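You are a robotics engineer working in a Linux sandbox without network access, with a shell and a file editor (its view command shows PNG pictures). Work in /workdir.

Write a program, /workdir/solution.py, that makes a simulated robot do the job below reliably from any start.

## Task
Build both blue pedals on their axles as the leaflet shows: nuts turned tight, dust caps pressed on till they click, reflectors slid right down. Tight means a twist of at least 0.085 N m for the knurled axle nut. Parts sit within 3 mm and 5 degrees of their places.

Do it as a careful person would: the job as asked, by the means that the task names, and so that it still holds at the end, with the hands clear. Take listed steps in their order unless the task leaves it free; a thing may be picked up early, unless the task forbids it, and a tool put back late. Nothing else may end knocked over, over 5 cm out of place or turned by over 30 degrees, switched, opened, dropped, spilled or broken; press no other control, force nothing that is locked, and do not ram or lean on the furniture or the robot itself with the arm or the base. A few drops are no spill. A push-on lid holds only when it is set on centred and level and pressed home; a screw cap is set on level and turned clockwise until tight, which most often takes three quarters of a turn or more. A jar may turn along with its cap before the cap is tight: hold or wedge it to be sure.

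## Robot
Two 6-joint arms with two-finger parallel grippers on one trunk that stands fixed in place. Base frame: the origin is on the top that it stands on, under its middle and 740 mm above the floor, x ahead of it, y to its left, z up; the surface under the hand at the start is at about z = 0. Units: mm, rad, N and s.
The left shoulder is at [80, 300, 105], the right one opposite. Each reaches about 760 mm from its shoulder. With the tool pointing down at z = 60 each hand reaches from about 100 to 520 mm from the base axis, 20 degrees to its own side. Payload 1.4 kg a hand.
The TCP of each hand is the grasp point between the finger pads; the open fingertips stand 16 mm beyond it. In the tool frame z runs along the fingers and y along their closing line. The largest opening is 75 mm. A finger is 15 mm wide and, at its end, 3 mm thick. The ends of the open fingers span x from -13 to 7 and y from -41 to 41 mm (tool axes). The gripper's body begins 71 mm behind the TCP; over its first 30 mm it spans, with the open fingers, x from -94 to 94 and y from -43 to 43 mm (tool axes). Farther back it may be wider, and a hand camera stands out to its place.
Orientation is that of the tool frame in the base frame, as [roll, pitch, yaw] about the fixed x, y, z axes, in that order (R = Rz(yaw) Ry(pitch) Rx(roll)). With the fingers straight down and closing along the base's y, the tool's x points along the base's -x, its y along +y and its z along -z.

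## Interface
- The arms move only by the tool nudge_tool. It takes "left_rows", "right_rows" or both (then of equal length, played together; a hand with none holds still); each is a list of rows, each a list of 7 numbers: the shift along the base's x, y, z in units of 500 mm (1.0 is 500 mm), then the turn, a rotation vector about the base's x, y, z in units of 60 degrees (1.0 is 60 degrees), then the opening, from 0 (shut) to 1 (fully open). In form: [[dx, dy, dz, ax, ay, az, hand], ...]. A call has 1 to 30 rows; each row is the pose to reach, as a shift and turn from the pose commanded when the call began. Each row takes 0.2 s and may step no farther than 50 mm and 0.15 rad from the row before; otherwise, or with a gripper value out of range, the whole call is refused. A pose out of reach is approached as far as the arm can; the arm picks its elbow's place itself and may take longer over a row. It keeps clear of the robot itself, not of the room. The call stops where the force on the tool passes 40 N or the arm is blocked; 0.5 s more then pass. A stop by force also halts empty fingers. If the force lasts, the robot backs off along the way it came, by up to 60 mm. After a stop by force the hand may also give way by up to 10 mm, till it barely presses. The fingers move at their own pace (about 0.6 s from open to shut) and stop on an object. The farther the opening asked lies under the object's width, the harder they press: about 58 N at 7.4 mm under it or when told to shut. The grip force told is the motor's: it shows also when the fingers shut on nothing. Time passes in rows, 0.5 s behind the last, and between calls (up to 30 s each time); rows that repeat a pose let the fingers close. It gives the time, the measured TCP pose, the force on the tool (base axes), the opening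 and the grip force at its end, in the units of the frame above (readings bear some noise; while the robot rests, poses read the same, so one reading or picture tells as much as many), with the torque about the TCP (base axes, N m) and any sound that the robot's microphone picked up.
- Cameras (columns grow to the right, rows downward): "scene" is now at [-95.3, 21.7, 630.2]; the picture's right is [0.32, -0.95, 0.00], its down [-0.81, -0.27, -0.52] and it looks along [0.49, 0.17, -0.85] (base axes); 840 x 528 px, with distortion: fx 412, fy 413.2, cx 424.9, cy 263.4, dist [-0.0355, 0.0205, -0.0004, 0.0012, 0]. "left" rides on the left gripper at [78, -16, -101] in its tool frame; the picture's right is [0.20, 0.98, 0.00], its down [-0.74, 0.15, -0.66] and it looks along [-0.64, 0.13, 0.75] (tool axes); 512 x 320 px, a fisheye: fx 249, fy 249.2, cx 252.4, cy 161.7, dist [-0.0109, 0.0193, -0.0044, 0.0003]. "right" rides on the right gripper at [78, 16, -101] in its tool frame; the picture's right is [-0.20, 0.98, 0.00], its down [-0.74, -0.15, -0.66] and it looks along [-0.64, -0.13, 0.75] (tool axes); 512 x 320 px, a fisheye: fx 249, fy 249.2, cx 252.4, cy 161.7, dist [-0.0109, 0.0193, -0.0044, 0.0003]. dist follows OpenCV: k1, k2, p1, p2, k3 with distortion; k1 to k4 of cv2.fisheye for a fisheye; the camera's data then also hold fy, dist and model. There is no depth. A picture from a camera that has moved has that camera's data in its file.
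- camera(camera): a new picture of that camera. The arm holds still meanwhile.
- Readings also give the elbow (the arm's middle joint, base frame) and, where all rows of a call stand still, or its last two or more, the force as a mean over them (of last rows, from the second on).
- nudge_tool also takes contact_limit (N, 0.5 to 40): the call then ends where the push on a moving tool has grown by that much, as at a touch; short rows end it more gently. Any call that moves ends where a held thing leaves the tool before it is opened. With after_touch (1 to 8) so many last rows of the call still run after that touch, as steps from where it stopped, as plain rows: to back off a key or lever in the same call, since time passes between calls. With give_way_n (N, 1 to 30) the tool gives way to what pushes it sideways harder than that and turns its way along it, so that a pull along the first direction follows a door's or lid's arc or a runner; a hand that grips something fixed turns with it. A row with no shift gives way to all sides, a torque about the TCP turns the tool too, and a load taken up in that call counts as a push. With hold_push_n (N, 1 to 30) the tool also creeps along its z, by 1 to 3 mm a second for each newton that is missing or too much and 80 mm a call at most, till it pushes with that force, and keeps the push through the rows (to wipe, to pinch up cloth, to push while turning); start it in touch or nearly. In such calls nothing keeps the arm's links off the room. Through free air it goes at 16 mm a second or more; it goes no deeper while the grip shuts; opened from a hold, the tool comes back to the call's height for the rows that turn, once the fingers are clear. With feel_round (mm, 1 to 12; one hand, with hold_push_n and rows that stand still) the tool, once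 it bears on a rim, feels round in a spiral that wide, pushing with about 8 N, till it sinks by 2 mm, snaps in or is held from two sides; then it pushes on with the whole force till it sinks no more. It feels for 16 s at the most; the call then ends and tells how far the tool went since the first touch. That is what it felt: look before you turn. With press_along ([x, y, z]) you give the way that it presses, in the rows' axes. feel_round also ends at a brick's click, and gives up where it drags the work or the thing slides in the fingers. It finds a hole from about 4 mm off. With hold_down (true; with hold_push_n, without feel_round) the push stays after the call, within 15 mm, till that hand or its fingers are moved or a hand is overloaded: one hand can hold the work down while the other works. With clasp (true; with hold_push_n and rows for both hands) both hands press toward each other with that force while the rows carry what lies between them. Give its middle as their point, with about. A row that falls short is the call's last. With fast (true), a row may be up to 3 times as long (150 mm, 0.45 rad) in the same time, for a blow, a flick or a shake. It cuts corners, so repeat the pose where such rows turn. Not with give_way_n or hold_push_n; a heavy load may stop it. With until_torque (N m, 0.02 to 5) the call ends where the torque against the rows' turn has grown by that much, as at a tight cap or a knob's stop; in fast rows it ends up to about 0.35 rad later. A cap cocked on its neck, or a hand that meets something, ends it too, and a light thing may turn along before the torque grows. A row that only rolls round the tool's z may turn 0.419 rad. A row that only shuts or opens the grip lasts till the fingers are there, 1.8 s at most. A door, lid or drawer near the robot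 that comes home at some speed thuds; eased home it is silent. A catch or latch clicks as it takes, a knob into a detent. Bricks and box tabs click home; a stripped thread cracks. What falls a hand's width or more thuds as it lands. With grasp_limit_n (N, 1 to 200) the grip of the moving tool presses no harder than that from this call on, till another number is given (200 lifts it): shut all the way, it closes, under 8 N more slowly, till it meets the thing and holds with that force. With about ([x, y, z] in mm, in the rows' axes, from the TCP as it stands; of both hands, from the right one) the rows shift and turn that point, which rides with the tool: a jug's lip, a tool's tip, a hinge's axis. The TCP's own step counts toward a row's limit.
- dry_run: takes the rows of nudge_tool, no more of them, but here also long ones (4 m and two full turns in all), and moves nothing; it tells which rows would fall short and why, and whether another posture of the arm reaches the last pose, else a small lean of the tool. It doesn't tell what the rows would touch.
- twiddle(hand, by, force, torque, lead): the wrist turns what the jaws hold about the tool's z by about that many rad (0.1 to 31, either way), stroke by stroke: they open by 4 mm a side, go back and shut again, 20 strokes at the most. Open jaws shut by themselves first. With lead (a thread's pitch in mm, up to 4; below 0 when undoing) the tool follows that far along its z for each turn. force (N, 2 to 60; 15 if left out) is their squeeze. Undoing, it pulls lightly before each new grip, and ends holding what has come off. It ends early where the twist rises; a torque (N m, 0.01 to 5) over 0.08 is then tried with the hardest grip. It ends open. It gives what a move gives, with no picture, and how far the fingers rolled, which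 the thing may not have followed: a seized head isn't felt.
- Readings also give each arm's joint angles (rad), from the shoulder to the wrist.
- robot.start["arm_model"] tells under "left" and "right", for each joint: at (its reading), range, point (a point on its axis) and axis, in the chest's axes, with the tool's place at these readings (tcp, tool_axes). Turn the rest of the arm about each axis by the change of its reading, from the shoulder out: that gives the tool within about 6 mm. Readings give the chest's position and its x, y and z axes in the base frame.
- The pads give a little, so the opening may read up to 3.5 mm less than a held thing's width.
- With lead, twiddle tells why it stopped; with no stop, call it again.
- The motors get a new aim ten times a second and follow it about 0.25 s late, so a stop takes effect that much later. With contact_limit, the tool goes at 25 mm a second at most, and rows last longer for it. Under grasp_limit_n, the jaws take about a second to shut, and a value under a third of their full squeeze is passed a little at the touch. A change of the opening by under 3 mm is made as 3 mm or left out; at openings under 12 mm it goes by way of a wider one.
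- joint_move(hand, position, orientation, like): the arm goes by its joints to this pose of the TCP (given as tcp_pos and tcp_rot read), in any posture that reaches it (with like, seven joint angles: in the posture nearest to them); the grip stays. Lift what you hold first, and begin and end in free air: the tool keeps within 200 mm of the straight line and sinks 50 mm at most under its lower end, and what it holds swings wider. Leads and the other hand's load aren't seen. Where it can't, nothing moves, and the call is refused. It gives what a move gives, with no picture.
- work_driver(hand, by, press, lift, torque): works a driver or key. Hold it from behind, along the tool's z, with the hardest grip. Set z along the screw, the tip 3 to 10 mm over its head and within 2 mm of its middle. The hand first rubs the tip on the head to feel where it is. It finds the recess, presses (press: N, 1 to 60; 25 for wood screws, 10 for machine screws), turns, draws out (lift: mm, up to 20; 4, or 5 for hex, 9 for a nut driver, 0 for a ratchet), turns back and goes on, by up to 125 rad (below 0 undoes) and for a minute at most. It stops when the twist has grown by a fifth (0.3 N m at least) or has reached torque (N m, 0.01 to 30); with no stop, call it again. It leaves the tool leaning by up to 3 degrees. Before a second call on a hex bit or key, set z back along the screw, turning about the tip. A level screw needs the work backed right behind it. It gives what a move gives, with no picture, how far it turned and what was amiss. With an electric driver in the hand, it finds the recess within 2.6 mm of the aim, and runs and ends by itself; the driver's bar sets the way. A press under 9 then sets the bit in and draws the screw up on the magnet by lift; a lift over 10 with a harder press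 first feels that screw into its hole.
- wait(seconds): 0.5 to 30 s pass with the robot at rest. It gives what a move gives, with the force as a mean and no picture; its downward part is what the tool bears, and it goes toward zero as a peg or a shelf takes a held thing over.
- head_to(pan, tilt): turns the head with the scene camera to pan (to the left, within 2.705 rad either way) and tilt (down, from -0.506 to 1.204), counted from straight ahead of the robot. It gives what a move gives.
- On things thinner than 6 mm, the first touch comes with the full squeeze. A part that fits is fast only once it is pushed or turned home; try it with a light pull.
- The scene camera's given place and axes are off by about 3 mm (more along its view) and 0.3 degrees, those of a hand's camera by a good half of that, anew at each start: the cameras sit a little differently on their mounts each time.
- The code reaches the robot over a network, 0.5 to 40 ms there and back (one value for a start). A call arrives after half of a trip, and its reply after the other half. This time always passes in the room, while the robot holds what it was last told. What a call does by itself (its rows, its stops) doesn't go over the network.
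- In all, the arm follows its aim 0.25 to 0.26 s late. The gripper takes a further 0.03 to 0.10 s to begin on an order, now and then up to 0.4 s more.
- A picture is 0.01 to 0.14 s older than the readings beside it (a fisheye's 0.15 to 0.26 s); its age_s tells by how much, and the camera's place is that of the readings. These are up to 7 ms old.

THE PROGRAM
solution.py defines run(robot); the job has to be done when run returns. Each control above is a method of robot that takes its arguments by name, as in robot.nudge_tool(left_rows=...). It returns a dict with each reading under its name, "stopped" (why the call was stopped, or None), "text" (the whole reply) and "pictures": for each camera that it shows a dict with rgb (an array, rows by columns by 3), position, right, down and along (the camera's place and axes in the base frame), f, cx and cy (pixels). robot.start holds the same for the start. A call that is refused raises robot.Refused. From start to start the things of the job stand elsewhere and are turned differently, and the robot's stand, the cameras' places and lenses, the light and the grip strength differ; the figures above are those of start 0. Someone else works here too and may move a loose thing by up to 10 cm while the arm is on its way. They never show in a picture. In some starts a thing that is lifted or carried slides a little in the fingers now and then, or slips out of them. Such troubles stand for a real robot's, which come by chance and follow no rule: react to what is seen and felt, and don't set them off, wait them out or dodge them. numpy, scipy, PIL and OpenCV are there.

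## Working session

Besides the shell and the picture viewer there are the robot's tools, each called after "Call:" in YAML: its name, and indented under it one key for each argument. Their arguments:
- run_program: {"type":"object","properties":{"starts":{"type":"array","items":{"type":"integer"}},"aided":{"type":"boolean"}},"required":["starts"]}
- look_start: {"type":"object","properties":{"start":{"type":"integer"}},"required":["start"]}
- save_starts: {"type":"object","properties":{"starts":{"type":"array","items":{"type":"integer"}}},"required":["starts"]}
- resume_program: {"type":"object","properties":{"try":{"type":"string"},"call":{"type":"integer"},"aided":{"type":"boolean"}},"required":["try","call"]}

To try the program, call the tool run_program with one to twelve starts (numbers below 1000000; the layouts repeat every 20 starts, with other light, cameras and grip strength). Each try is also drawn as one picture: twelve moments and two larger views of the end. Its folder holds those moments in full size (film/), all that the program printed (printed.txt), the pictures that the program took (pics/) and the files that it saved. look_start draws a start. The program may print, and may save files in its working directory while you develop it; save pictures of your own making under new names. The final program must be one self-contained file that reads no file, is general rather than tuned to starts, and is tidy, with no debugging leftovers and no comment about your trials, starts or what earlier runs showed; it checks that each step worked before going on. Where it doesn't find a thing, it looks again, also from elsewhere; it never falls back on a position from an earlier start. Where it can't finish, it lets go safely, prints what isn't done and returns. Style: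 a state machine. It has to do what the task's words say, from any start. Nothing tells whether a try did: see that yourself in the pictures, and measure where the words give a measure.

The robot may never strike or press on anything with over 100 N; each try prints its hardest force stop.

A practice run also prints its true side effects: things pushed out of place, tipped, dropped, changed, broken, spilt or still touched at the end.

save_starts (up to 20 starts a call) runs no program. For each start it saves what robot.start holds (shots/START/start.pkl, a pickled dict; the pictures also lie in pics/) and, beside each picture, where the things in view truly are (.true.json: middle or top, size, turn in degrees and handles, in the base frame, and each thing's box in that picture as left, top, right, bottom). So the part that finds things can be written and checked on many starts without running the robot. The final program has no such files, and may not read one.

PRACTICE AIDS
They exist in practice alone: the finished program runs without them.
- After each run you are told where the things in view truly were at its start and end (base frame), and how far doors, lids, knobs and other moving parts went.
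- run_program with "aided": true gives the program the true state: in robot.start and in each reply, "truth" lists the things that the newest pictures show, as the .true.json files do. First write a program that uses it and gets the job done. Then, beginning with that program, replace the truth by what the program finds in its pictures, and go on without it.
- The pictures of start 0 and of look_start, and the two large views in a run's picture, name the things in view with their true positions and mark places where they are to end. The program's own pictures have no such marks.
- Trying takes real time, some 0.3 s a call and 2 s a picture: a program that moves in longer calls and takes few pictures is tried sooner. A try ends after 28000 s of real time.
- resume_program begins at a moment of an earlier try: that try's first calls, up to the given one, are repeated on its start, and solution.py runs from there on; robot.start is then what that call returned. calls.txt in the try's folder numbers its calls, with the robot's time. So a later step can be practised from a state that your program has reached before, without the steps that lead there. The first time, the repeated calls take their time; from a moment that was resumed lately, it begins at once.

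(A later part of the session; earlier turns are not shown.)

View /workdir/v/a.png

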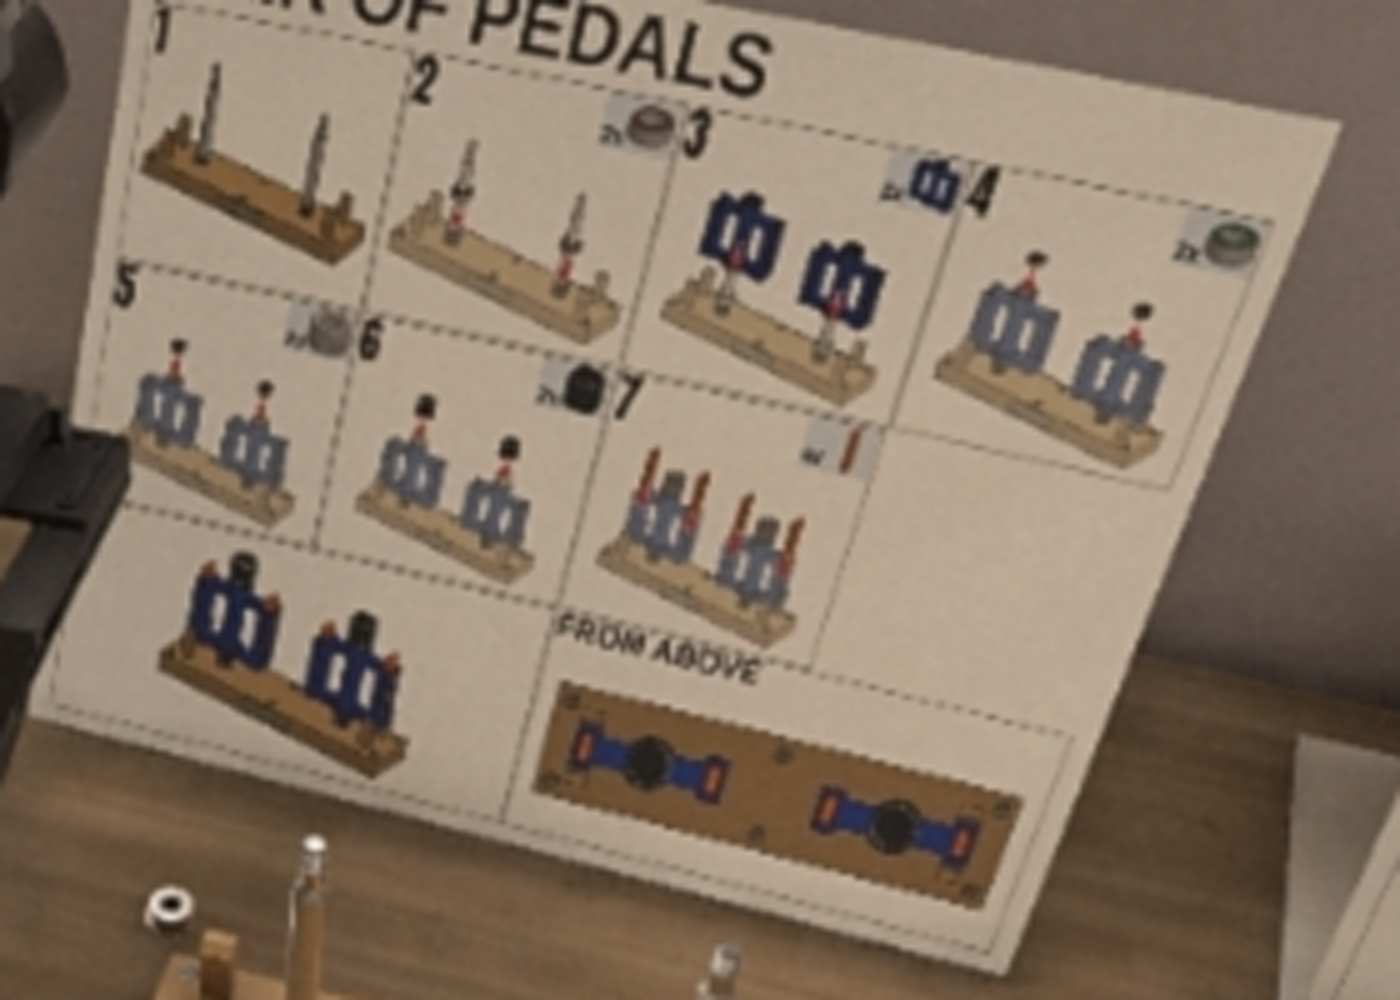

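View /workdir/v/b.png

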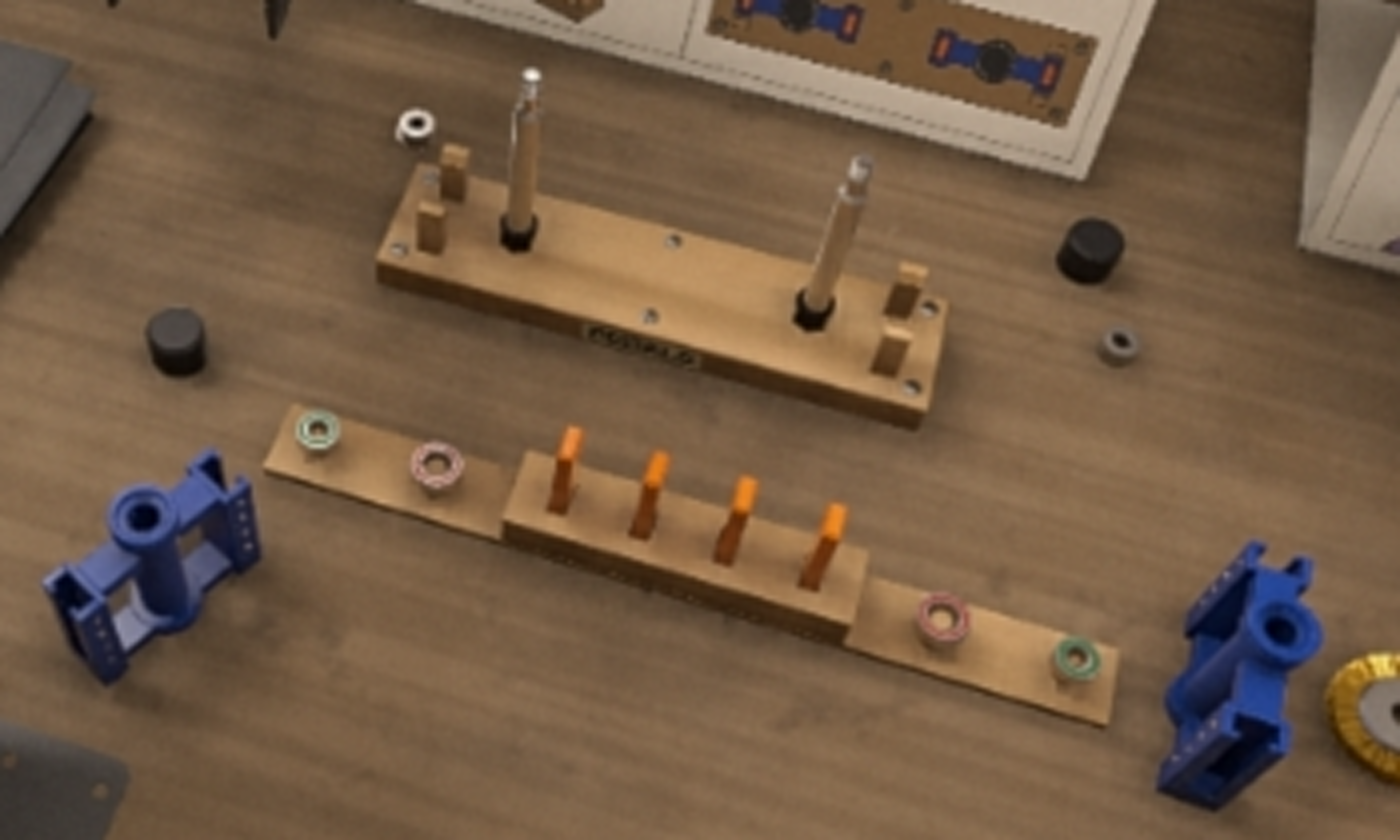

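View /workdir/v/s0.png

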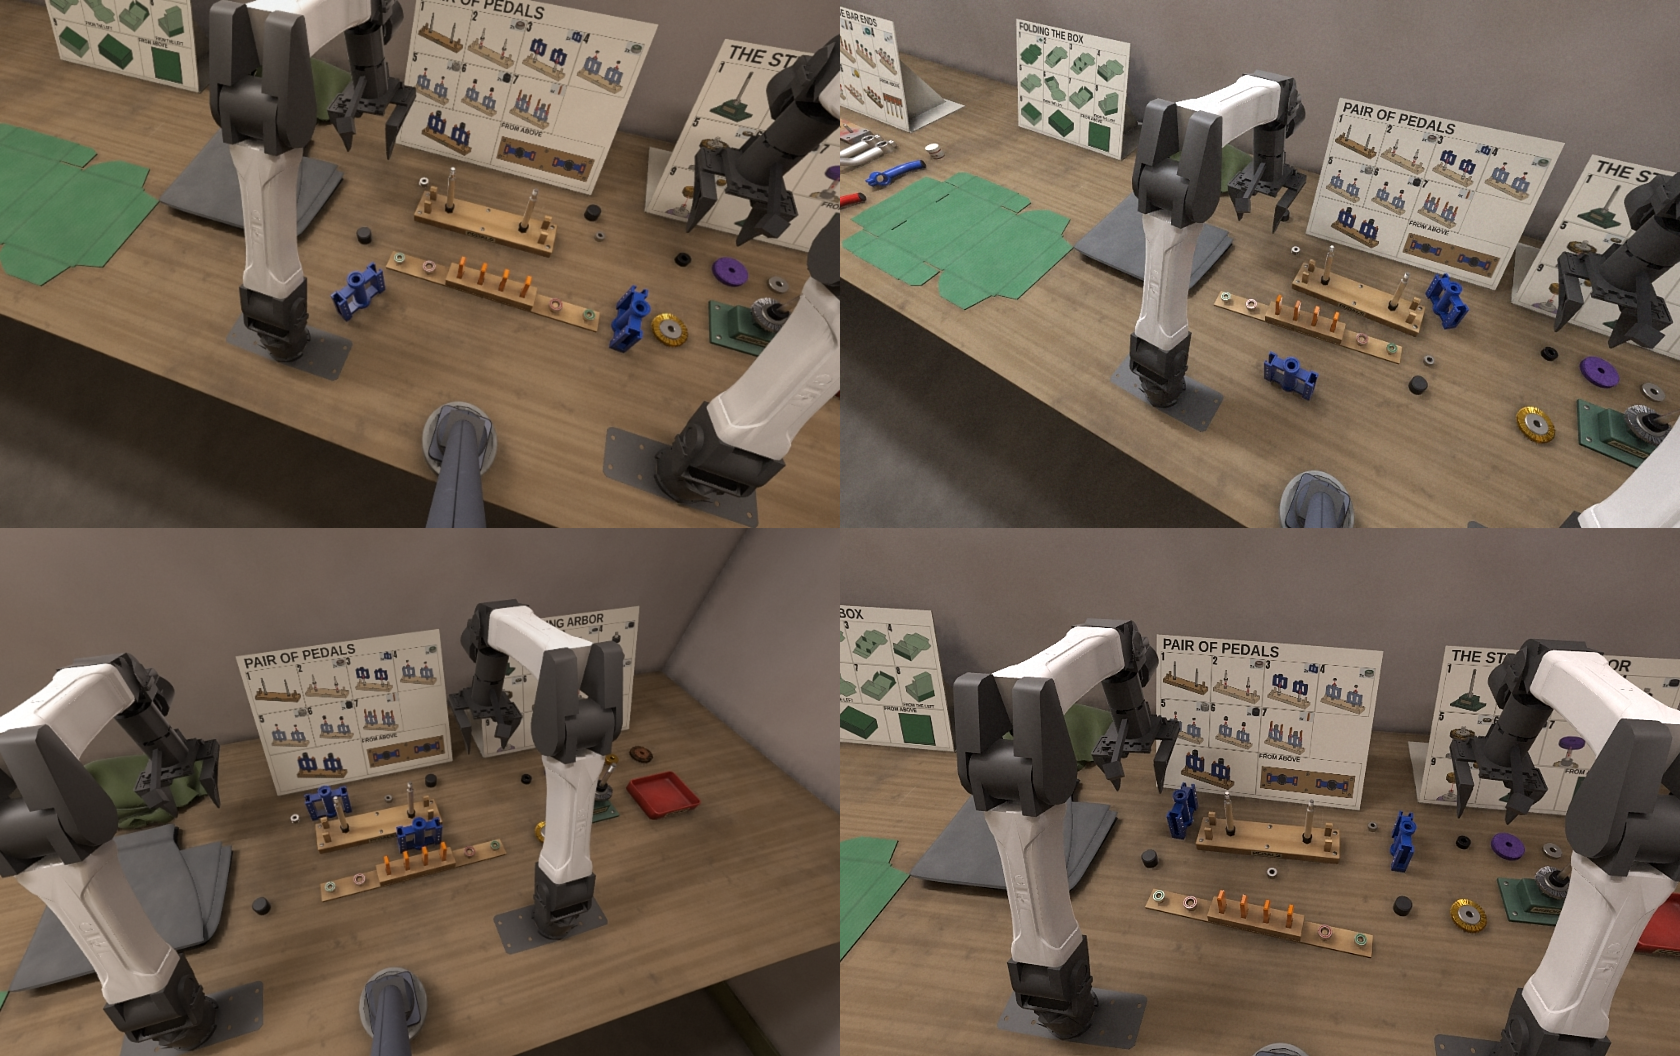

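View /workdir/v/s8.png

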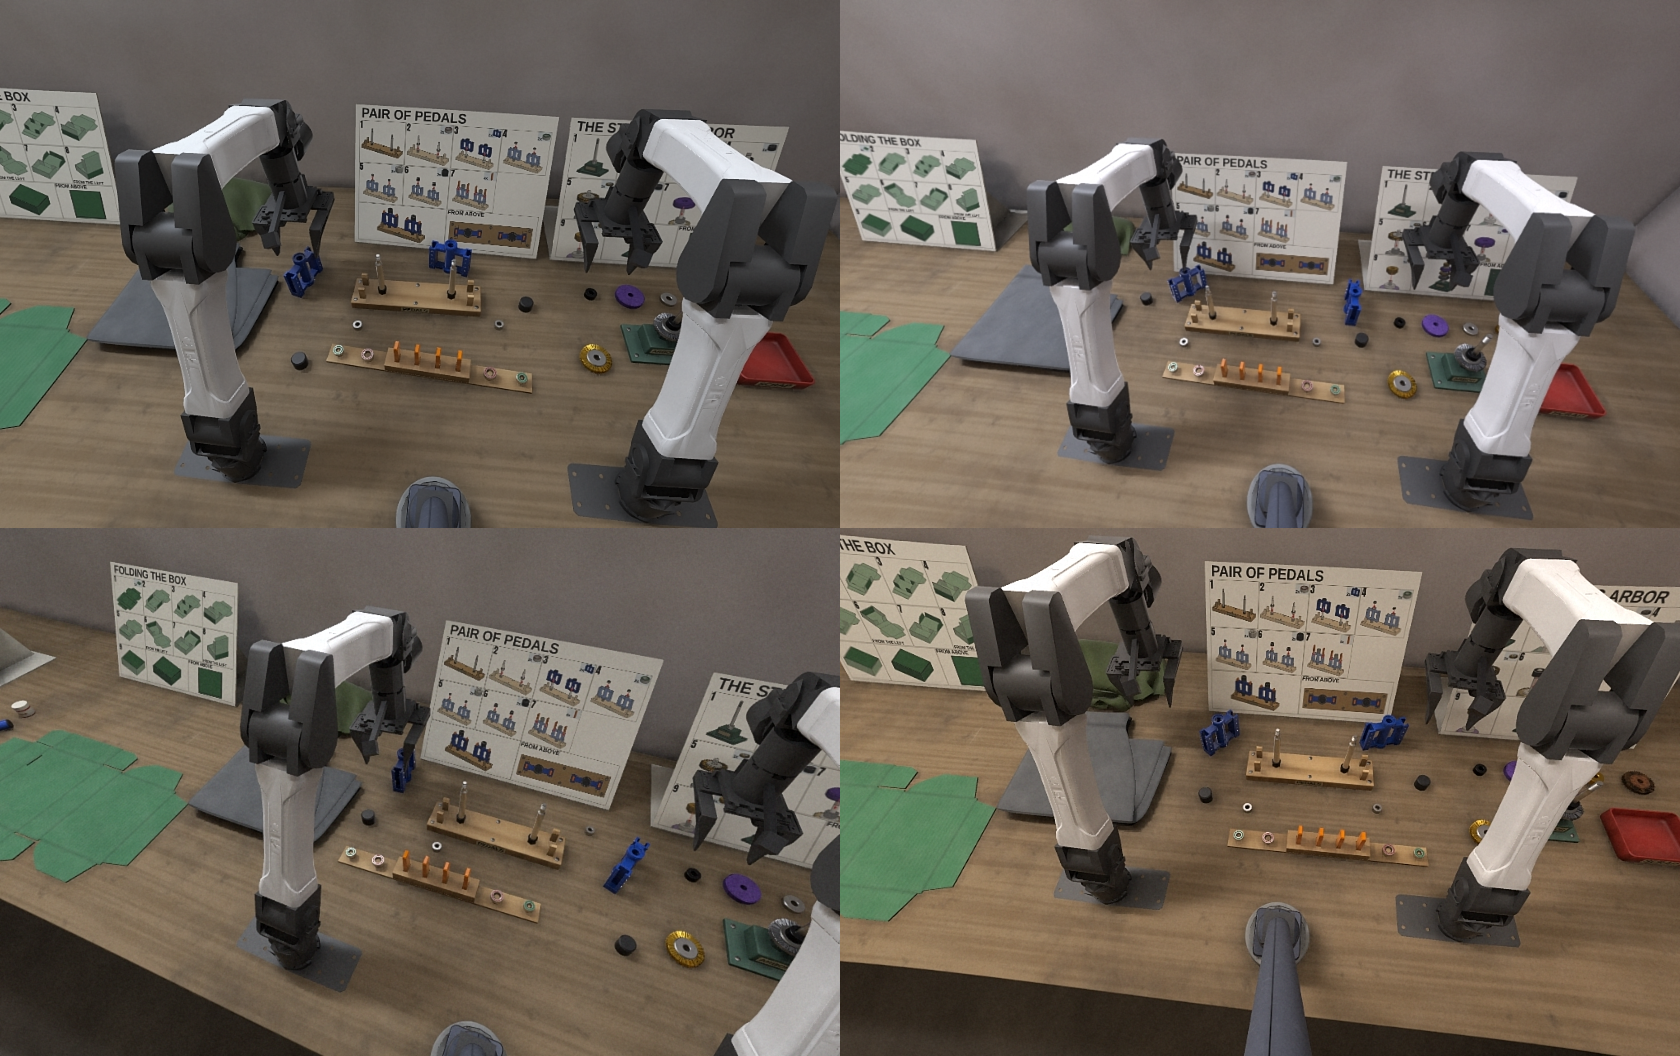

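Call:
look_start:
  start: 2

```text
time: 0.0
left_tcp_pos: [398.5, 292.0, 112.2]
left_tcp_rot: [-3.126, -0.003, -3.134]
left_force: [0.2, 0.1, -0.3]
left_ft_torque: [-0.03, 0.06, -0.01]
left_width: 75.0
left_gripper_force: 0.0
left_joint angles: [0.012, 0.435, 0.0, 1.346, 1.365, 1.555, 0.021]
left_elbow: [190.9, 298.1, 343.9]
right_tcp_pos: [398.7, -292.0, 122.1]
right_tcp_rot: [3.12, -0.011, -3.136]
right_force: [0.9, -0.1, -0.2]
right_ft_torque: [-0.01, -0.04, 0.0]
right_width: 75.0
right_gripper_force: 0.1
right_joint angles: [0.012, 0.445, 0.0, 1.292, 1.415, 1.55, 0.007]
right_elbow: [193.9, -297.9, 342.9]
chest position: [-0.1, -0.1, 104.9]
chest axes: [[1.0, 0.0, 0.0], [0.0, 1.0, 0.0], [0.0, 0.0, 1.0]]
head pan, tilt: [-0.269, 0.892]
pictures: runs/002_start2/pics/000_scene.png, runs/002_start2/pics/000_right.png, runs/002_start2/pics/000_left.png
```

View /workdir/runs/002_start2/pics/000_scene.png

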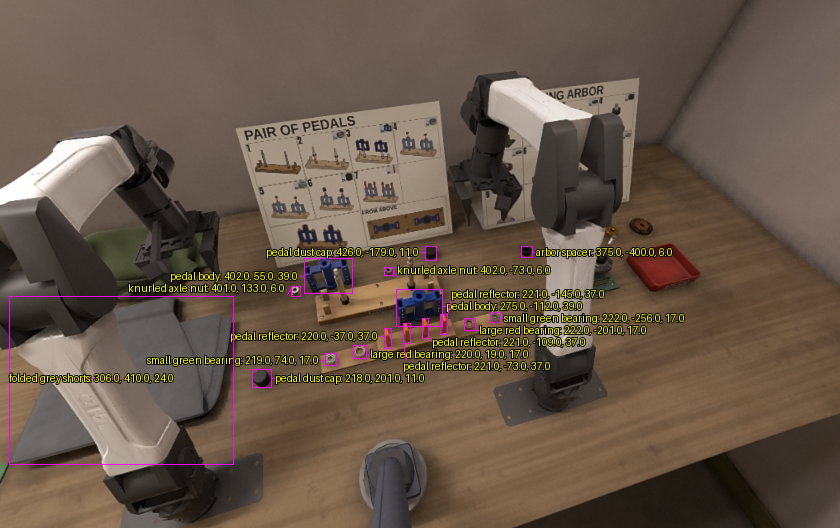

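```bash
cd /workdir; ls -R runs
```

```text
runs:
002_start2

runs/002_start2:
pics

runs/002_start2/pics:
000_left.json
000_left.png
000_right.json
000_right.png
000_scene.json
000_scene.png
```

```bash
cd /workdir; mkdir -p dev; cat > dev/geo.py <<'EOF'
import numpy as np, cv2, json, pickle
from scipy.spatial.transform import Rotation as Rot
def camR(c): 
    R=np.array([c['right'],c['down'],c['along']],float).T
    u,_,vt=np.linalg.svd(R); return u@vt
def proj_c(c,P):
    P=np.atleast_2d(P); d=np.array(c['dist'],float)
    if c['model']=='fisheye':
        r=np.hypot(P[:,0],P[:,1])+1e-12; th=np.arctan2(r,P[:,2])
        td=th*(1+d[0]*th**2+d[1]*th**4+d[2]*th**6+d[3]*th**8)
        x=P[:,0]/r*td; y=P[:,1]/r*td
    else:
        a=P[:,0]/P[:,2]; b=P[:,1]/P[:,2]; r2=a*a+b*b
        k=1+d[0]*r2+d[1]*r2**2+d[4]*r2**3
        x=a*k+2*d[2]*a*b+d[3]*(r2+2*a*a); y=b*k+d[2]*(r2+2*b*b)+2*d[3]*a*b
    return np.c_[c['f']*x+c['cx'],c['fy']*y+c['cy']]
def proj(c,P,R=None,p=None):
    R=camR(c) if R is None else R; p=np.array(c['position']) if p is None else p
    return proj_c(c,(np.atleast_2d(P)-p)@R)
def ray_c(c,uv):
    uv=np.atleast_2d(uv).astype(float); d=np.array(c['dist'],float)
    x=(uv[:,0]-c['cx'])/c['f']; y=(uv[:,1]-c['cy'])/c['fy']
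    if c['model']=='fisheye':
        td=np.hypot(x,y)+1e-12; th=td.copy()
        for _ in range(8): th=td/(1+d[0]*th**2+d[1]*th**4+d[2]*th**6+d[3]*th**8)
        return np.c_[x/td*np.sin(th),y/td*np.sin(th),np.cos(th)]
    a,b=x.copy(),y.copy()
    for _ in range(10):
        r2=a*a+b*b;k=1+d[0]*r2+d[1]*r2**2+d[4]*r2**3
        a=(x-2*d[2]*a*b-d[3]*(r2+2*a*a))/k; b=(y-d[2]*(r2+2*b*b)-2*d[3]*a*b)/k
    v=np.c_[a,b,np.ones_like(a)]; return v/np.linalg.norm(v,axis=1)[:,None]
def ray(c,uv): return ray_c(c,uv)@camR(c).T
def onz(c,uv,z):
    r=ray(c,uv); p=np.array(c['position']); return p+r*((z-p[2])/r[:,2])[:,None]
def load(path):
    c=json.load(open(path+'.json')); c['rgb']=cv2.imread(path+'.png')[:,:,::-1].copy(); return c
EOF
python3 -c "
import sys; sys.path.insert(0,'dev')
from geo import *
c=load('shots/0/pics/000_scene')
np.set_printoptions(precision=1,suppress=True)
def b(u,v): return (320+(u+.5)/4-.5,150+(v+.5)/4-.5)
print('leaflet bottom',onz(c,[(591,194),(397,144)],0))
print('jig bottom',onz(c,[b(378,283),b(918,428)],0))
for z in (16,18,20): print('jig top',z,onz(c,[b(378,260),b(923,408),b(950,298),b(420,163)],z))
print('axle base',onz(c,[b(518,238),b(813,315)],20))
for z in (110,120,130): print('axle top',z,onz(c,[b(532,76),b(861,165)],z))
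print('rack',onz(c,[b(265,465),b(295,405),b(1120,648),b(1108,722)],4))
"
python3 -c "
import cv2, numpy as np
ims=[cv2.imread(f'/workdir/shots/{i}/pics/000_{s}.png') for i in (2,3,8) for s in ('left','right')]
cv2.imwrite('/workdir/v/a.png',np.vstack([np.hstack(ims[i:i+2]) for i in (0,2,4)]))
"
```

```text
leaflet bottom [[ 530.5 -120.3    0. ]
 [ 539.7  299.     0. ]]
jig bottom [[354.8 194.4   0. ]
 [355.3 -65.    0. ]]
jig top 16 [[356.2 194.5  16. ]
 [355.1 -63.1  16. ]
 [419.9 -65.   16. ]
 [419.3 194.8  16. ]]
jig top 18 [[354.7 193.9  18. ]
 [353.6 -62.9  18. ]
 [418.2 -64.7  18. ]
 [417.6 194.3  18. ]]
jig top 20 [[353.2 193.4  20. ]
 [352.2 -62.6  20. ]
 [416.6 -64.4  20. ]
 [415.9 193.7  20. ]]
axle base [[386.6 135.   20. ]
 [386.7  -6.1  20. ]]
axle top 110 [[402.6 138.2 110. ]
 [398.   -5.7 110. ]]
axle top 120 [[393.  136.  120. ]
 [388.5  -5.2 120. ]]
axle top 130 [[383.4 133.8 130. ]
 [379.   -4.6 130. ]]
rack [[ 240.8  207.5    4. ]
 [ 274.7  206.1    4. ]
 [ 271.1 -163.2    4. ]
 [ 236.1 -162.1    4. ]]
```

View /workdir/v/a.png

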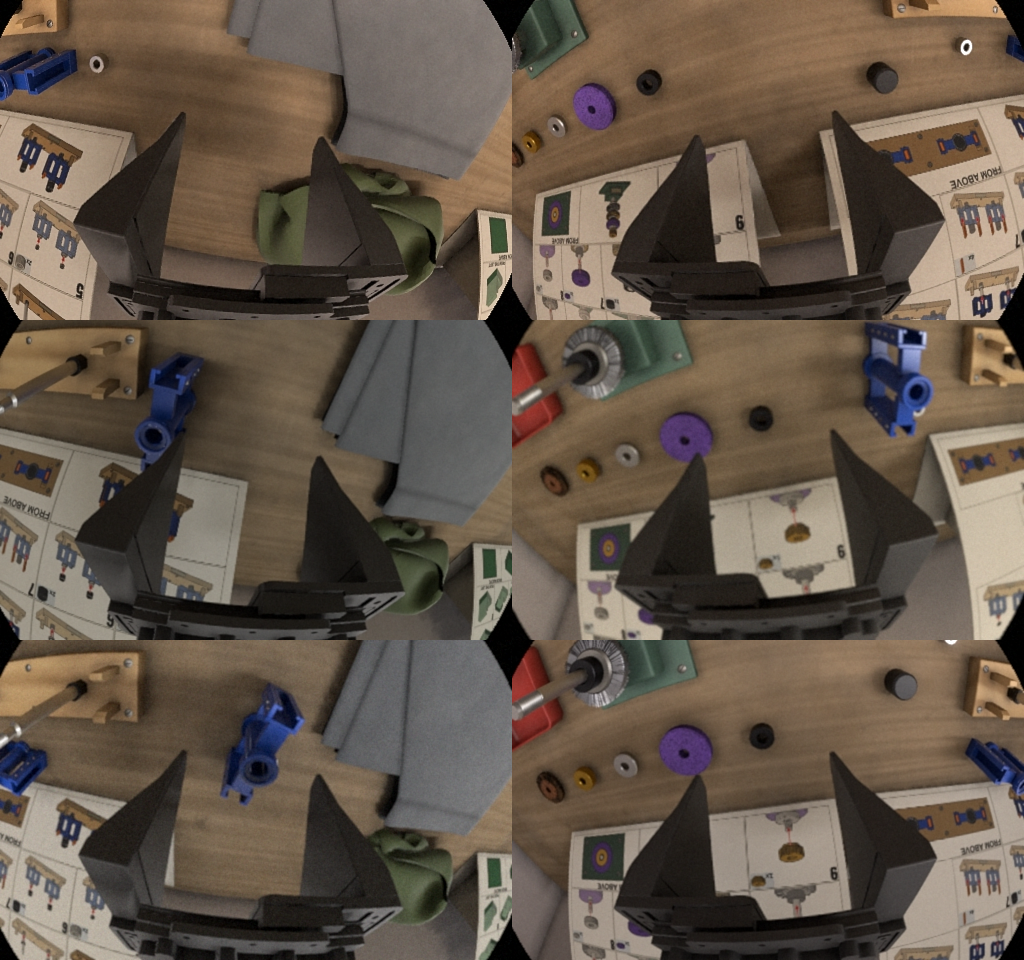

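```bash
cd /workdir; cat > dev/exlib.py <<'EOF'
import numpy as np, pickle, os
from scipy.spatial.transform import Rotation as Rot
np.set_printoptions(precision=2, suppress=True, linewidth=200)
DOWN=np.diag([-1.,1,-1])
def Rz(a): return Rot.from_euler('z',a,degrees=True).as_matrix()
def Ry(a): return Rot.from_euler('y',a,degrees=True).as_matrix()
def Rx(a): return Rot.from_euler('x',a,degrees=True).as_matrix()
class X:
    def __init__(s,robot):
        s.r=robot; s.last=robot.start; s.log=[]; s.open={h:robot.start[h+'_width']/75 for h in('left','right')}
        s.keep('start',robot.start)
    def keep(s,tag,rep,**kw):
        if 'left_tcp_pos' in rep: s.last=rep
        s.log.append(dict(tag=tag,rep=rep,**kw)); return rep
    def pose(s,h):
        return np.array(s.last[h+'_tcp_pos'],float), Rot.from_euler('xyz',s.last[h+'_tcp_rot']).as_matrix()
    def rel(s,h,d,rv=(0,0,0),op=None,step=35,hold=0,**kw):
        d=np.array(d,float); rv=np.array(rv,float)
        if op is not None: s.open[h]=op
        n=int(max(1,np.ceil(np.linalg.norm(d)/step),np.ceil(np.linalg.norm(rv)/0.12)))
        k=int(np.ceil(n/25))
        for _ in range(k):
            m=int(np.ceil(n/k))
            rows=[list(d/k*(i+1)/m/500)+list(rv/k*(i+1)/m/np.radians(60))+[min(1,s.open[h])] for i in range(m)]
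            rows+=[rows[-1]]*hold
            rep=s.keep('nudge',s.r.nudge_tool(**{h+'_rows':[[float(x) for x in r] for r in rows]},**kw),h=h,d=d/k,rv=rv/k)
            if rep['stopped']: print('STOP',rep['stopped']); break
        return rep
    def go(s,h,p,R,n=2,**kw):
        for i in range(n):
            p0,R0=s.pose(h)
            s.rel(h,np.array(p)-p0,Rot.from_matrix(R@R0.T).as_rotvec(),**kw)
        p0,R0=s.pose(h)
        print('go',h,np.array(p),'err',p0-p,np.degrees(Rot.from_matrix(R0@R.T).as_rotvec()),'F',s.last[h+'_force'])
    def pic(s,c,tag=''):
        rep=s.r.camera(camera=c); s.keep('pic '+tag,rep,cam=c); return rep['pictures'][c]
    def save(s):
        pickle.dump(s.log,open('log.pkl','wb'))
EOF
cat > dev/e1.py <<'EOF'
def run(robot):
    x=X(robot)
    print(os.getcwd())
    r=x.rel('left',(0,0,40)); print(r['text']); print(r.keys(), r['pictures'].keys())
    x.go('left',(380,200,220),Ry(-25)@DOWN)
    r=robot.camera(camera='left'); print(r['text']); print(r.keys())
    for y in (240,140,40):
        for z in (250,160):
            x.go('left',(480 if z<200 else 500,y,z),Ry(-25)@DOWN); x.pic('left','leaflet')
    x.go('left',(400,140,220),DOWN)
    x.go('left',(385,135,160),DOWN); x.pic('left','axle')
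    x.go('left',(340,135,160),DOWN); x.pic('left','axle')
    x.go('left',(340,135,90),Ry(-25)@DOWN); x.pic('left','axle')
    x.go('left',(256,160,120),DOWN); x.pic('left','bearings')
    x.go('left',(256,160,50),DOWN); x.pic('left','bearings')
    x.go('left',(256,160,120),DOWN)
    x.go('right',(330,-260,200),DOWN)
    x.go('right',(258,-205,110),DOWN); x.pic('right','body')
    x.go('right',(258,-205,110),Rz(60)@DOWN); x.pic('right','body')
    x.go('right',(258,-205,110),Rz(90)@DOWN); x.pic('right','body')
    x.go('right',(255,-20,110),Rz(45)@DOWN); x.pic('right','refl')
    x.go('right',(430,-150,130),DOWN)
    x.go('right',(430,-150,40),DOWN); x.pic('right','nut')
    x.pic('scene')
    x.save()
EOF
cat dev/exlib.py dev/e1.py > solution.py
```

```text
(no output)
```

Call:
run_program:
  starts: [0]
  aided: true

```text
start 0: the program ran to its end; ended at 46 s after 61 calls; force stops 0; side effects: none; picture: runs/003_start0/film.png
truly, at the start (base frame, mm): large red bearing middle [256.0, 127.0, 17.0], turned -90.0 degrees; pedal body middle [165.0, 217.0, 39.0], turned 153.0 degrees; small green bearing middle [256.0, 182.0, 17.0], turned -90.0 degrees; pedal reflector middle [255.0, 71.0, 37.0], turned -90.0 degrees; pedal reflector middle [255.0, 35.0, 37.0], turned -90.0 degrees; large red bearing middle [254.0, -93.0, 17.0], turned -90.0 degrees; pedal body middle [258.0, -205.0, 39.0], turned 177.0 degrees; small green bearing middle [253.0, -148.0, 17.0], turned -90.0 degrees; pedal reflector middle [255.0, -1.0, 37.0], turned -90.0 degrees; pedal reflector middle [254.0, -37.0, 37.0], turned -90.0 degrees; knurled axle nut middle [448.0, 201.0, 6.0], turned 96.0 degrees; pedal dust cap middle [286.0, 262.0, 11.0], turned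 53.0 degrees; knurled axle nut middle [427.0, -150.0, 6.0], turned 131.0 degrees; pedal dust cap middle [476.0, -131.0, 11.0], turned 128.0 degrees; arbor spacer middle [425.0, -300.0, 6.0], turned -90.0 degrees; arbor spacer middle [315.0, -400.0, 77.0], turned -90.0 degrees
truly, at the end (base frame, mm): large red bearing middle [256.0, 127.0, 17.0], turned -90.0 degrees; pedal body middle [165.0, 217.0, 39.0], turned 153.0 degrees; small green bearing middle [256.0, 182.0, 17.0], turned -90.0 degrees; pedal reflector middle [255.0, 71.0, 37.0], turned -90.0 degrees; pedal reflector middle [255.0, 35.0, 37.0], turned -90.0 degrees; large red bearing middle [254.0, -93.0, 17.0], turned -90.0 degrees; pedal body middle [258.0, -205.0, 39.0], turned 177.0 degrees; small green bearing middle [253.0, -148.0, 17.0], turned -90.0 degrees; pedal reflector middle [255.0, -1.0, 37.0], turned -90.0 degrees; pedal reflector middle [254.0, -37.0, 37.0], turned -90.0 degrees; knurled axle nut middle [448.0, 201.0, 6.0], turned 96.0 degrees; pedal dust cap middle [286.0, 262.0, 11.0], turned 53.0 degrees; knurled axle nut middle [427.0, -150.0, 6.0], turned 131.0 degrees; pedal dust cap middle [476.0, -131.0, 11.0], turned 128.0 degrees; arbor spacer middle [425.0, -300.0, 6.0], turned -90.0 degrees; pedal parts board middle [255.0, 17.0, 12.0], turned -90.0 degrees
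[194.0, -299.0, 343.3]
left joints allow a turn about the tool's z of: [2.094, -2.094]
chest position: [-0.0, 0.1, 105.2]
chest axes: [[1.0, 0.0, 0.0], [0.0, 1.0, 0.0], [0.0, 0.0, 1.0]]
head pan, tilt: [0.323, 1.023]
dict_keys(['stopped', 'text', 'time', 'left_tcp_pos', 'left_tcp_rot', 'left_force', 'left_ft_torque', 'left_width', 'left_gripper_force', 'left_joint angles', 'left_elbow', 'right_tcp_pos', 'right_tcp_rot', 'right_force', 'right_ft_torque', 'right_width', 'right_gripper_force', 'right_joint angles', 'right_elbow', "left joints allow a turn about the tool's z of", 'chest position', 'chest axes', 'head pan, tilt', 'truth', 'pictures']) dict_keys([])
go left [380 200 220] err [ 0.8  2.2 -1.7] [0.24 0.42 0.83] F [4.8, -0.8, 3.4]
taken
dict_keys(['stopped', 'text', 'taken', 'truth', 'pictures'])
go left [500 240 250] err [ 0.5 -4.5 10.7] [-0.23 -6.8   1.63] F [-6.3, 0.8, -7.1]
go left [480 240 160] err [ 6.9 -2.3  5.2] [-0.34 -1.93 -0.26] F [6.0, -2.3, 3.2]
go left [500 140 250] err [  9.1  26.5 -11.4] [-2.4  -5.89 -1.07] F [2.0, 1.0, 1.2]
go left [480 140 160] err [1.6 0.2 2.7] [-0.08 -0.67  0.68] F [5.6, -1.8, 2.9]
go left [500  40 250] err [ -1.8  49.3 -30.2] [-2.83 -6.32 -0.15] F [-4.4, 3.4, -4.2]
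go left [480  40 160] err [ 4.6 -1.6 -5.9] [-0.24  0.02  0.5 ] F [-4.5, 2.4, -2.6]
go left [400 140 220] err [ 74.8 -92.3 -80.4] [  2.07 -21.2    0.36] F [5.9, -5.6, 1.3]
go left [385 135 160] err [ 41.5 -39.8 -12.9] [  1.95 -10.59   0.55] F [7.2, -4.2, 2.6]
go left [340 135 160] err [-0.3 -0.1 -2.6] [ 0.09  0.4  -0.09] F [5.6, -4.0, 3.0]
go left [340 135  90] err [ 6.8 -2.8  6.1] [-1.   -2.39 -0.12] F [2.6, -1.7, 2.2]
go left [256 160 120] err [-3.8  0.7  2.3] [-0.33  0.8   0.84] F [-5.5, 1.3, -2.6]
go left [256 160  50] err [ 2.  -3.1 -0.7] [-0.78 -0.23 -0.04] F [0.5, -1.1, 1.3]
go left [256 160 120] err [-1.1  0.2 -0.9] [ 0.32  0.92 -0.32] F [0.0, -0.2, -1.9]
go right [ 330 -260  200] err [ 32.7 -10.9 -36. ] [ 1.01 -0.29 -0.09] F [5.5, -0.2, 2.1]
go right [ 258 -205  110] err [0.2 2.5 2. ] [ 0.09 -1.2  -0.38] F [2.1, 1.0, 1.2]
go right [ 258 -205  110] err [ 4.5  0.8 -0.7] [ 0.5  -0.98  1.05] F [0.6, -0.5, 1.0]
go right [ 258 -205  110] err [0.3 1.3 0.8] [-0.06  0.02  1.19] F [3.4, 2.8, 1.7]
go right [255 -20 110] err [-1.7 -0.2 -0.6] [ 0.03  0.43 -1.31] F [-3.6, -5.1, -2.1]
go right [ 430 -150  130] err [-29.8  19.8  -3.5] [-0.02 -0.23  6.28] F [-5.8, -2.4, -2.4]
go right [ 430 -150   40] err [ 2.5  0.6 -1.6] [ 0.32 -0.4  -0.38] F [1.7, 0.8, 1.6]
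```

```bash
cd /workdir; ls runs/003_start0 runs/003_start0/pics runs/003_start0/film; head -30 runs/003_start0/printed.txt; cut -c1-250 runs/003_start0/calls.txt | head -40; python3 -c "
import pickle, numpy as np
np.set_printoptions(precision=2, suppress=True, linewidth=200)
L=pickle.load(open('runs/003_start0/log.pkl','rb'))
for i,e in enumerate(L):
    r=e['rep']
    if e['tag']=='nudge':
        h=e['h']
        extra=[l for l in r['text'].split('\n') if not l.startswith(('left_','right_','chest','head','time','left joints','right joints'))]
        print(i,r['time'],h,e['d'],np.degrees(e['rv']),r[h+'_tcp_pos'],r[h+'_joint angles'],extra)
"
```

```text
runs/003_start0:
calls.txt
film
film.png
log.pkl
pics
printed.txt
solution.py

runs/003_start0/film:
00_0s.png
01_5s.png
02_11s.png
03_16s.png
04_22s.png
05_28s.png
06_28s.png
07_35s.png
08_40s.png
09_46s.png
10_46s.png
11_46s.png

runs/003_start0/pics:
000_left.json
000_left.png
000_right.json
000_right.png
000_scene.json
000_scene.png
004_left.json
004_left.png
008_left.json
008_left.png
011_left.json
011_left.png
014_left.json
014_left.png
018_left.json
018_left.png
021_left.json
021_left.png
024_left.json
024_left.png
030_left.json
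030_left.png
033_left.json
033_left.png
037_left.json
037_left.png
040_left.json
040_left.png
043_left.json
043_left.png
051_right.json
051_right.png
055_right.json
055_right.png
058_right.json
058_right.png
062_right.json
062_right.png
068_right.json
068_right.png
069_scene.json
069_scene.png
/workdir/runs/003_start0
time: 1.0
left_tcp_pos: [403.6, 291.3, 154.9]
left_tcp_rot: [-3.122, 0.042, -3.138]
left_force: [-5.7, 0.1, -2.7]
left_ft_torque: [0.03, -0.1, -0.01]
left_width: 74.9
left_gripper_force: 0.1
left_joint angles: [0.014, 0.431, 0.0, 1.171, 1.496, 1.553, 0.017]
left_elbow: [190.0, 298.1, 345.2]
right_tcp_pos: [400.1, -292.9, 121.7]
right_tcp_rot: [3.124, -0.005, 3.136]
right_force: [0.6, 0.3, 0.8]
right_ft_torque: [0.03, -0.01, 0.0]
right_width: 74.9
right_gripper_force: 0.1
right_joint angles: [0.01, 0.445, 0.0, 1.292, 1.41, 1.553, 0.016]
right_elbow: [194.0, -299.0, 343.3]
left joints allow a turn about the tool's z of: [2.094, -2.094]
chest position: [-0.0, 0.1, 105.2]
chest axes: [[1.0, 0.0, 0.0], [0.0, 1.0, 0.0], [0.0, 0.0, 1.0]]
head pan, tilt: [0.323, 1.023]
dict_keys(['stopped', 'text', 'time', 'left_tcp_pos', 'left_tcp_rot', 'left_force', 'left_ft_torque', 'left_width', 'left_gripper_force', 'left_joint angles', 'left_elbow', 'right_tcp_pos', 'right_tcp_rot', 'right_force', 'right_ft_torque', 'right_width', 'right_gripper_force', 'right_joint angles', 'right_elbow', "left joints allow a turn about the tool's z of", 'chest position', 'chest axes', 'head pan, tilt', 'truth', 'pictures']) dict_keys([])
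go left [380 200 220] err [ 0.8  2.2 -1.7] [0.24 0.42 0.83] F [4.8, -0.8, 3.4]
taken
dict_keys(['stopped', 'text', 'taken', 'truth', 'pictures'])
go left [500 240 250] err [ 0.5 -4.5 10.7] [-0.23 -6.8   1.63] F [-6.3, 0.8, -7.1]
go left [480 240 160] err [ 6.9 -2.3  5.2] [-0.34 -1.93 -0.26] F [6.0, -2.3, 3.2]
go left [500 140 250] err [  9.1  26.5 -11.4] [-2.4  -5.89 -1.07] F [2.0, 1.0, 1.2]
go left [480 140 160] err [1.6 0.2 2.7] [-0.08 -0.67  0.68] F [5.6, -1.8, 2.9]
1 1.0 s nudge_tool
2 2.3 s nudge_tool
3 3.1 s nudge_tool
4 3.1 s camera
5 4.4 s nudge_tool
6 5.2 s nudge_tool
7 5.2 s camera
8 6.4 s nudge_tool
9 7.4 s nudge_tool
10 7.5 s camera
11 8.6 s nudge_tool
12 9.3 s nudge_tool
13 9.4 s camera
14 10.6 s nudge_tool
15 11.6 s nudge_tool
16 11.6 s camera
17 12.9 s nudge_tool
18 13.6 s nudge_tool
19 13.7 s camera
20 14.8 s nudge_tool
21 15.5 s nudge_tool
22 15.6 s camera
23 16.3 s nudge_tool
24 17.1 s nudge_tool
25 18.0 s nudge_tool
26 18.8 s nudge_tool
27 18.8 s camera
28 20.0 s nudge_tool
29 20.7 s nudge_tool
30 20.8 s camera
31 22.1 s nudge_tool
32 22.9 s nudge_tool
33 22.9 s camera
34 24.2 s nudge_tool
35 25.1 s nudge_tool
36 25.1 s camera
37 26.3 s nudge_tool
38 27.0 s nudge_tool
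39 27.1 s camera
40 28.2 s nudge_tool
1 1.0 left [ 0.  0. 40.] [0. 0. 0.] [403.6, 291.3, 154.9] [0.014, 0.431, 0.0, 1.171, 1.496, 1.553, 0.017] []
2 2.3 left [-23.6 -91.3  65.1] [  1.14 -22.59   0.06] [372.2, 198.8, 216.6] [0.326, 0.124, 0.0, 1.319, 1.36, 1.669, 0.283] []
3 3.1 left [7.8 1.2 3.4] [ 0.23 -4.78  1.59] [380.8, 202.2, 218.3] [0.326, 0.084, 0.0, 1.374, 1.278, 1.714, 0.311] []
4 4.4 left [119.2  37.8  31.7] [-0.24 -0.42 -0.83] [497.3, 236.3, 254.2] [0.166, 0.564, 0.0, 0.581, 1.473, 1.67, 0.175] ['left hand out of reach, approached as far as the arm can: row 4 (row 4: joint 4 at its end (1 is at the shoulder); short by 12.0 mm and 0.0 rad)']
5 5.2 left [ 2.7  3.7 -4.2] [-0.02  5.48 -2.05] [500.5, 235.5, 260.7] [0.166, 0.574, 0.0, 0.539, 1.48, 1.667, 0.168] ['left hand out of reach, approached as far as the arm can: row 1 (row 1: joint 4 at its end (1 is at the shoulder); short by 6.0 mm and 0.105 rad)']
7 6.4 left [ -20.5    4.5 -100.7] [ 0.23  6.8  -1.63] [462.1, 241.4, 135.1] [0.157, 0.428, 0.0, 1.253, 1.171, 1.639, 0.138] []
8 7.4 left [17.9 -1.4 24.9] [-1.42 -8.09  0.2 ] [486.9, 237.7, 165.2] [0.155, 0.368, 0.0, 1.251, 1.056, 1.634, 0.136] []
10 8.6 left [ 13.1 -97.7  84.8] [0.34 1.93 0.26] [509.9, 166.0, 246.4] [0.302, 0.661, 0.0, 0.466, 1.454, 1.674, 0.253] ['left hand out of reach, approached as far as the arm can: row 3 (row 3: joint 4 at its end (1 is at the shoulder); short by 6.0 mm and 0.0 rad)']
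11 9.3 left [ -9.9 -26.    3.6] [2.91 7.48 1.79] [509.1, 166.5, 238.6] [0.304, 0.677, 0.0, 0.464, 1.47, 1.681, 0.264] ['left hand out of reach, approached as far as the arm can: row 1 (row 1: joint 4 at its end (1 is at the shoulder); short by 13.0 mm and 0.07 rad)']
13 10.6 left [-29.1 -26.5 -78.6] [2.4  5.89 1.07] [463.3, 145.2, 139.6] [0.391, 0.541, 0.0, 1.066, 1.246, 1.724, 0.354] []
14 11.6 left [16.7 -5.2 20.4] [-2.28 -6.47  0.29] [481.6, 140.2, 162.7] [0.389, 0.499, 0.0, 1.063, 1.162, 1.74, 0.367] []
16 12.9 left [  18.4 -100.2   87.3] [ 0.08  0.67 -0.68] [497.5, 90.5, 215.4] [0.478, 0.754, 0.0, 0.428, 1.461, 1.77, 0.431] ['left hand out of reach, approached as far as the arm can: row 2 (row 2: joint 4 at its end (1 is at the shoulder); short by 11.0 mm and 0.0 rad)']
17 13.6 left [  2.5 -50.5  34.6] [2.42 5.5  0.29] [498.2, 89.3, 219.8] [0.478, 0.754, 0.0, 0.412, 1.461, 1.772, 0.433] ['left hand out of reach, approached as far as the arm can: row 1 (row 1: joint 4 at its end (1 is at the shoulder); short by 30.0 mm and 0.052 rad)']
19 14.8 left [-18.2 -49.3 -59.8] [2.83 6.32 0.15] [478.1, 41.0, 166.5] [0.585, 0.841, 0.0, 0.457, 1.461, 1.794, 0.536] []
20 15.5 left [ 1.9 -1.  -6.5] [0.71 0.21 0.54] [484.6, 38.4, 154.1] [0.585, 0.89, 0.0, 0.421, 1.461, 1.806, 0.55] []
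22 16.3 left [-84.6 101.6  65.9] [ 0.13 24.98 -0.54] [481.3, 42.0, 145.7] [0.583, 0.888, 0.0, 0.45, 1.466, 1.805, 0.553] ['left hand out of reach, approached as far as the arm can: row 1 (row 1: joint 4 at its end (1 is at the shoulder); short by 19.0 mm and 0.07 rad)']
23 17.1 left [-81.3  98.   74.3] [-0.87 23.26 -0.64] [474.8, 47.7, 139.6] [0.579, 0.876, 0.0, 0.494, 1.477, 1.801, 0.552] ['left hand out of reach, approached as far as the arm can: row 1 (row 1: joint 4 at its end (1 is at the shoulder); short by 19.0 mm and 0.052 rad)']
24 18.0 left [-89.8  87.3  20.4] [-2.07 21.2  -0.36] [439.3, 84.1, 149.3] [0.525, 0.71, 0.0, 0.74, 1.501, 1.726, 0.531] ['left hand out of reach, approached as far as the arm can: row 2 (row 2: joint 4 at its end (1 is at the shoulder); short by 20.0 mm and 0.07 rad)']
25 18.8 left [-54.3  50.9  10.7] [-2.18 13.85 -1.03] [426.5, 95.2, 147.1] [0.506, 0.668, 0.0, 0.822, 1.506, 1.689, 0.508] ['left hand out of reach, approached as far as the arm can: row 1 (row 1: joint 4 at its end (1 is at the shoulder); short by 8.0 mm and 0.035 rad)']
27 20.0 left [-86.5  39.8  12.9] [-1.95 10.59 -0.55] [354.3, 128.2, 160.7] [0.48, 0.412, 0.0, 1.176, 1.522, 1.593, 0.482] ['left hand out of reach, approached as far as the arm can: row 3 (row 3: joint 4 at its end (1 is at the shoulder); short by 21.0 mm and 0.052 rad)']
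28 20.7 left [-14.3   6.8  -0.7] [-0.44  2.18 -0.21] [339.7, 134.9, 157.4] [0.471, 0.377, 0.0, 1.246, 1.525, 1.569, 0.468] []
30 22.1 left [  0.3   0.1 -67.4] [ -0.11 -25.4    0.07] [322.5, 144.3, 92.4] [0.564, -0.002, 0.0, 1.95, 0.888, 1.752, 0.51] []
31 22.9 left [17.5 -9.3 -2.4] [-0.31 -4.77  1.48] [346.8, 132.2, 96.1] [0.585, -0.002, 0.0, 1.962, 0.764, 1.813, 0.536] []
33 24.2 left [-90.8  27.8  23.9] [ 1.01 27.39 -0.1 ] [265.1, 157.7, 115.7] [0.548, -0.002, 0.0, 1.854, 1.229, 1.62, 0.546] []
34 25.1 left [-9.1  2.3  4.3] [-0.61  4.53  0.01] [252.2, 160.7, 122.3] [0.524, 0.014, 0.0, 1.824, 1.311, 1.559, 0.539] []
36 26.3 left [  3.8  -0.7 -72.3] [ 0.33 -0.8  -0.84] [250.4, 160.6, 59.6] [0.529, 0.072, 0.0, 2.021, 1.086, 1.559, 0.536] []
37 27.0 left [ 5.6 -0.6 -9.6] [-0.48 -2.12 -0.48] [258.0, 156.9, 49.3] [0.529, 0.072, 0.0, 2.058, 1.004, 1.56, 0.527] []
39 28.2 left [-2.   3.1 70.7] [0.78 0.23 0.04] [261.1, 156.4, 103.5] [0.525, 0.04, 0.0, 1.869, 1.222, 1.562, 0.524] []
40 29.0 left [-5.1  3.6 16.5] [0.72 0.29 0.09] [254.9, 160.2, 119.1] [0.527, 0.033, 0.0, 1.819, 1.306, 1.567, 0.524] []
41 30.1 right [-70.1  32.9  78.3] [-1.01 -0.28  0.32] [365.7, -272.7, 165.6] [0.07, 0.304, 0.0, 1.309, 1.51, 1.553, 0.066] ['right hand out of reach, approached as far as the arm can: row 3 (row 3: joint 4 at its end (1 is at the shoulder); short by 16.0 mm and 0.0 rad)']
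42 30.9 right [-35.7  12.7  34.4] [-1.07  0.97 -0.21] [362.7, -270.9, 164.0] [0.075, 0.302, 0.0, 1.319, 1.513, 1.553, 0.077] ['right hand out of reach, approached as far as the arm can: row 1 (row 1: joint 4 at its end (1 is at the shoulder); short by 21.0 mm and 0.017 rad)']
43 32.2 right [-104.7   65.9  -54. ] [-1.01  0.29  0.09] [242.3, -206.4, 117.9] [0.389, -0.061, 0.0, 1.922, 1.325, 1.562, 0.365] []
44 33.0 right [15.7  1.4 -7.9] [ 0.41 -2.63 -1.42] [258.2, -202.5, 112.0] [0.386, -0.059, 0.0, 1.932, 1.248, 1.576, 0.393] []
46 35.4 right [-0.2 -2.5 -2. ] [-0.71  1.05 60.37] [263.8, -208.1, 109.5] [0.515, -0.058, 0.0, 1.941, 1.237, 1.573, -0.473] []
47 36.1 right [-5.8  3.1  0.5] [-0.55  1.19  3.42] [262.5, -204.2, 109.3] [0.541, -0.058, 0.0, 1.941, 1.239, 1.571, -0.525] []
49 37.7 right [-4.5 -0.8  0.7] [-0.74  0.83 28.95] [260.4, -200.3, 105.8] [0.621, -0.087, 0.0, 1.986, 1.248, 1.573, -0.932] []
50 38.4 right [-2.4 -4.7  4.2] [ 0.17 -0.09  0.93] [258.3, -203.7, 110.8] [0.618, -0.113, 0.0, 1.99, 1.265, 1.573, -0.972] []
52 40.4 right [ -3.3 183.7  -0.8] [  0.05  -0.04 -46.19] [252.5, -27.2, 111.8] [0.941, 0.382, 0.0, 1.415, 1.314, 1.566, 0.099] []
53 41.2 right [ 2.5  7.2 -1.8] [-1.5   0.74 -3.23] [253.3, -20.2, 109.4] [0.941, 0.438, 0.0, 1.351, 1.358, 1.566, 0.178] []
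55 43.0 right [ 176.7 -129.8   20.6] [ -0.2   -0.39 -43.69] [395.3, -126.3, 127.0] [0.443, 0.599, 0.0, 1.033, 1.499, 1.571, 0.3] ['right hand out of reach, approached as far as the arm can: row 6 (row 6: joint 4 at its end (1 is at the shoulder); short by 11.0 mm and 0.035 rad)']
56 43.9 right [ 34.7 -23.7   3. ] [-0.13  0.51 -8.17] [400.2, -130.2, 126.5] [0.428, 0.62, 0.0, 1.004, 1.517, 1.573, 0.318] ['right hand out of reach, approached as far as the arm can: row 1 (row 1: joint 4 at its end (1 is at the shoulder); short by 11.0 mm and 0.035 rad)']
57 45.1 right [ 29.8 -19.8 -86.5] [ 0.02  0.23 -6.28] [425.2, -153.4, 47.7] [0.344, 0.7, 0.0, 1.192, 1.278, 1.569, 0.344] []
58 45.8 right [ 4.8  3.4 -7.7] [ 0.38 -1.6   0.02] [432.5, -149.4, 38.4] [0.346, 0.7, 0.0, 1.222, 1.211, 1.567, 0.353] []
```

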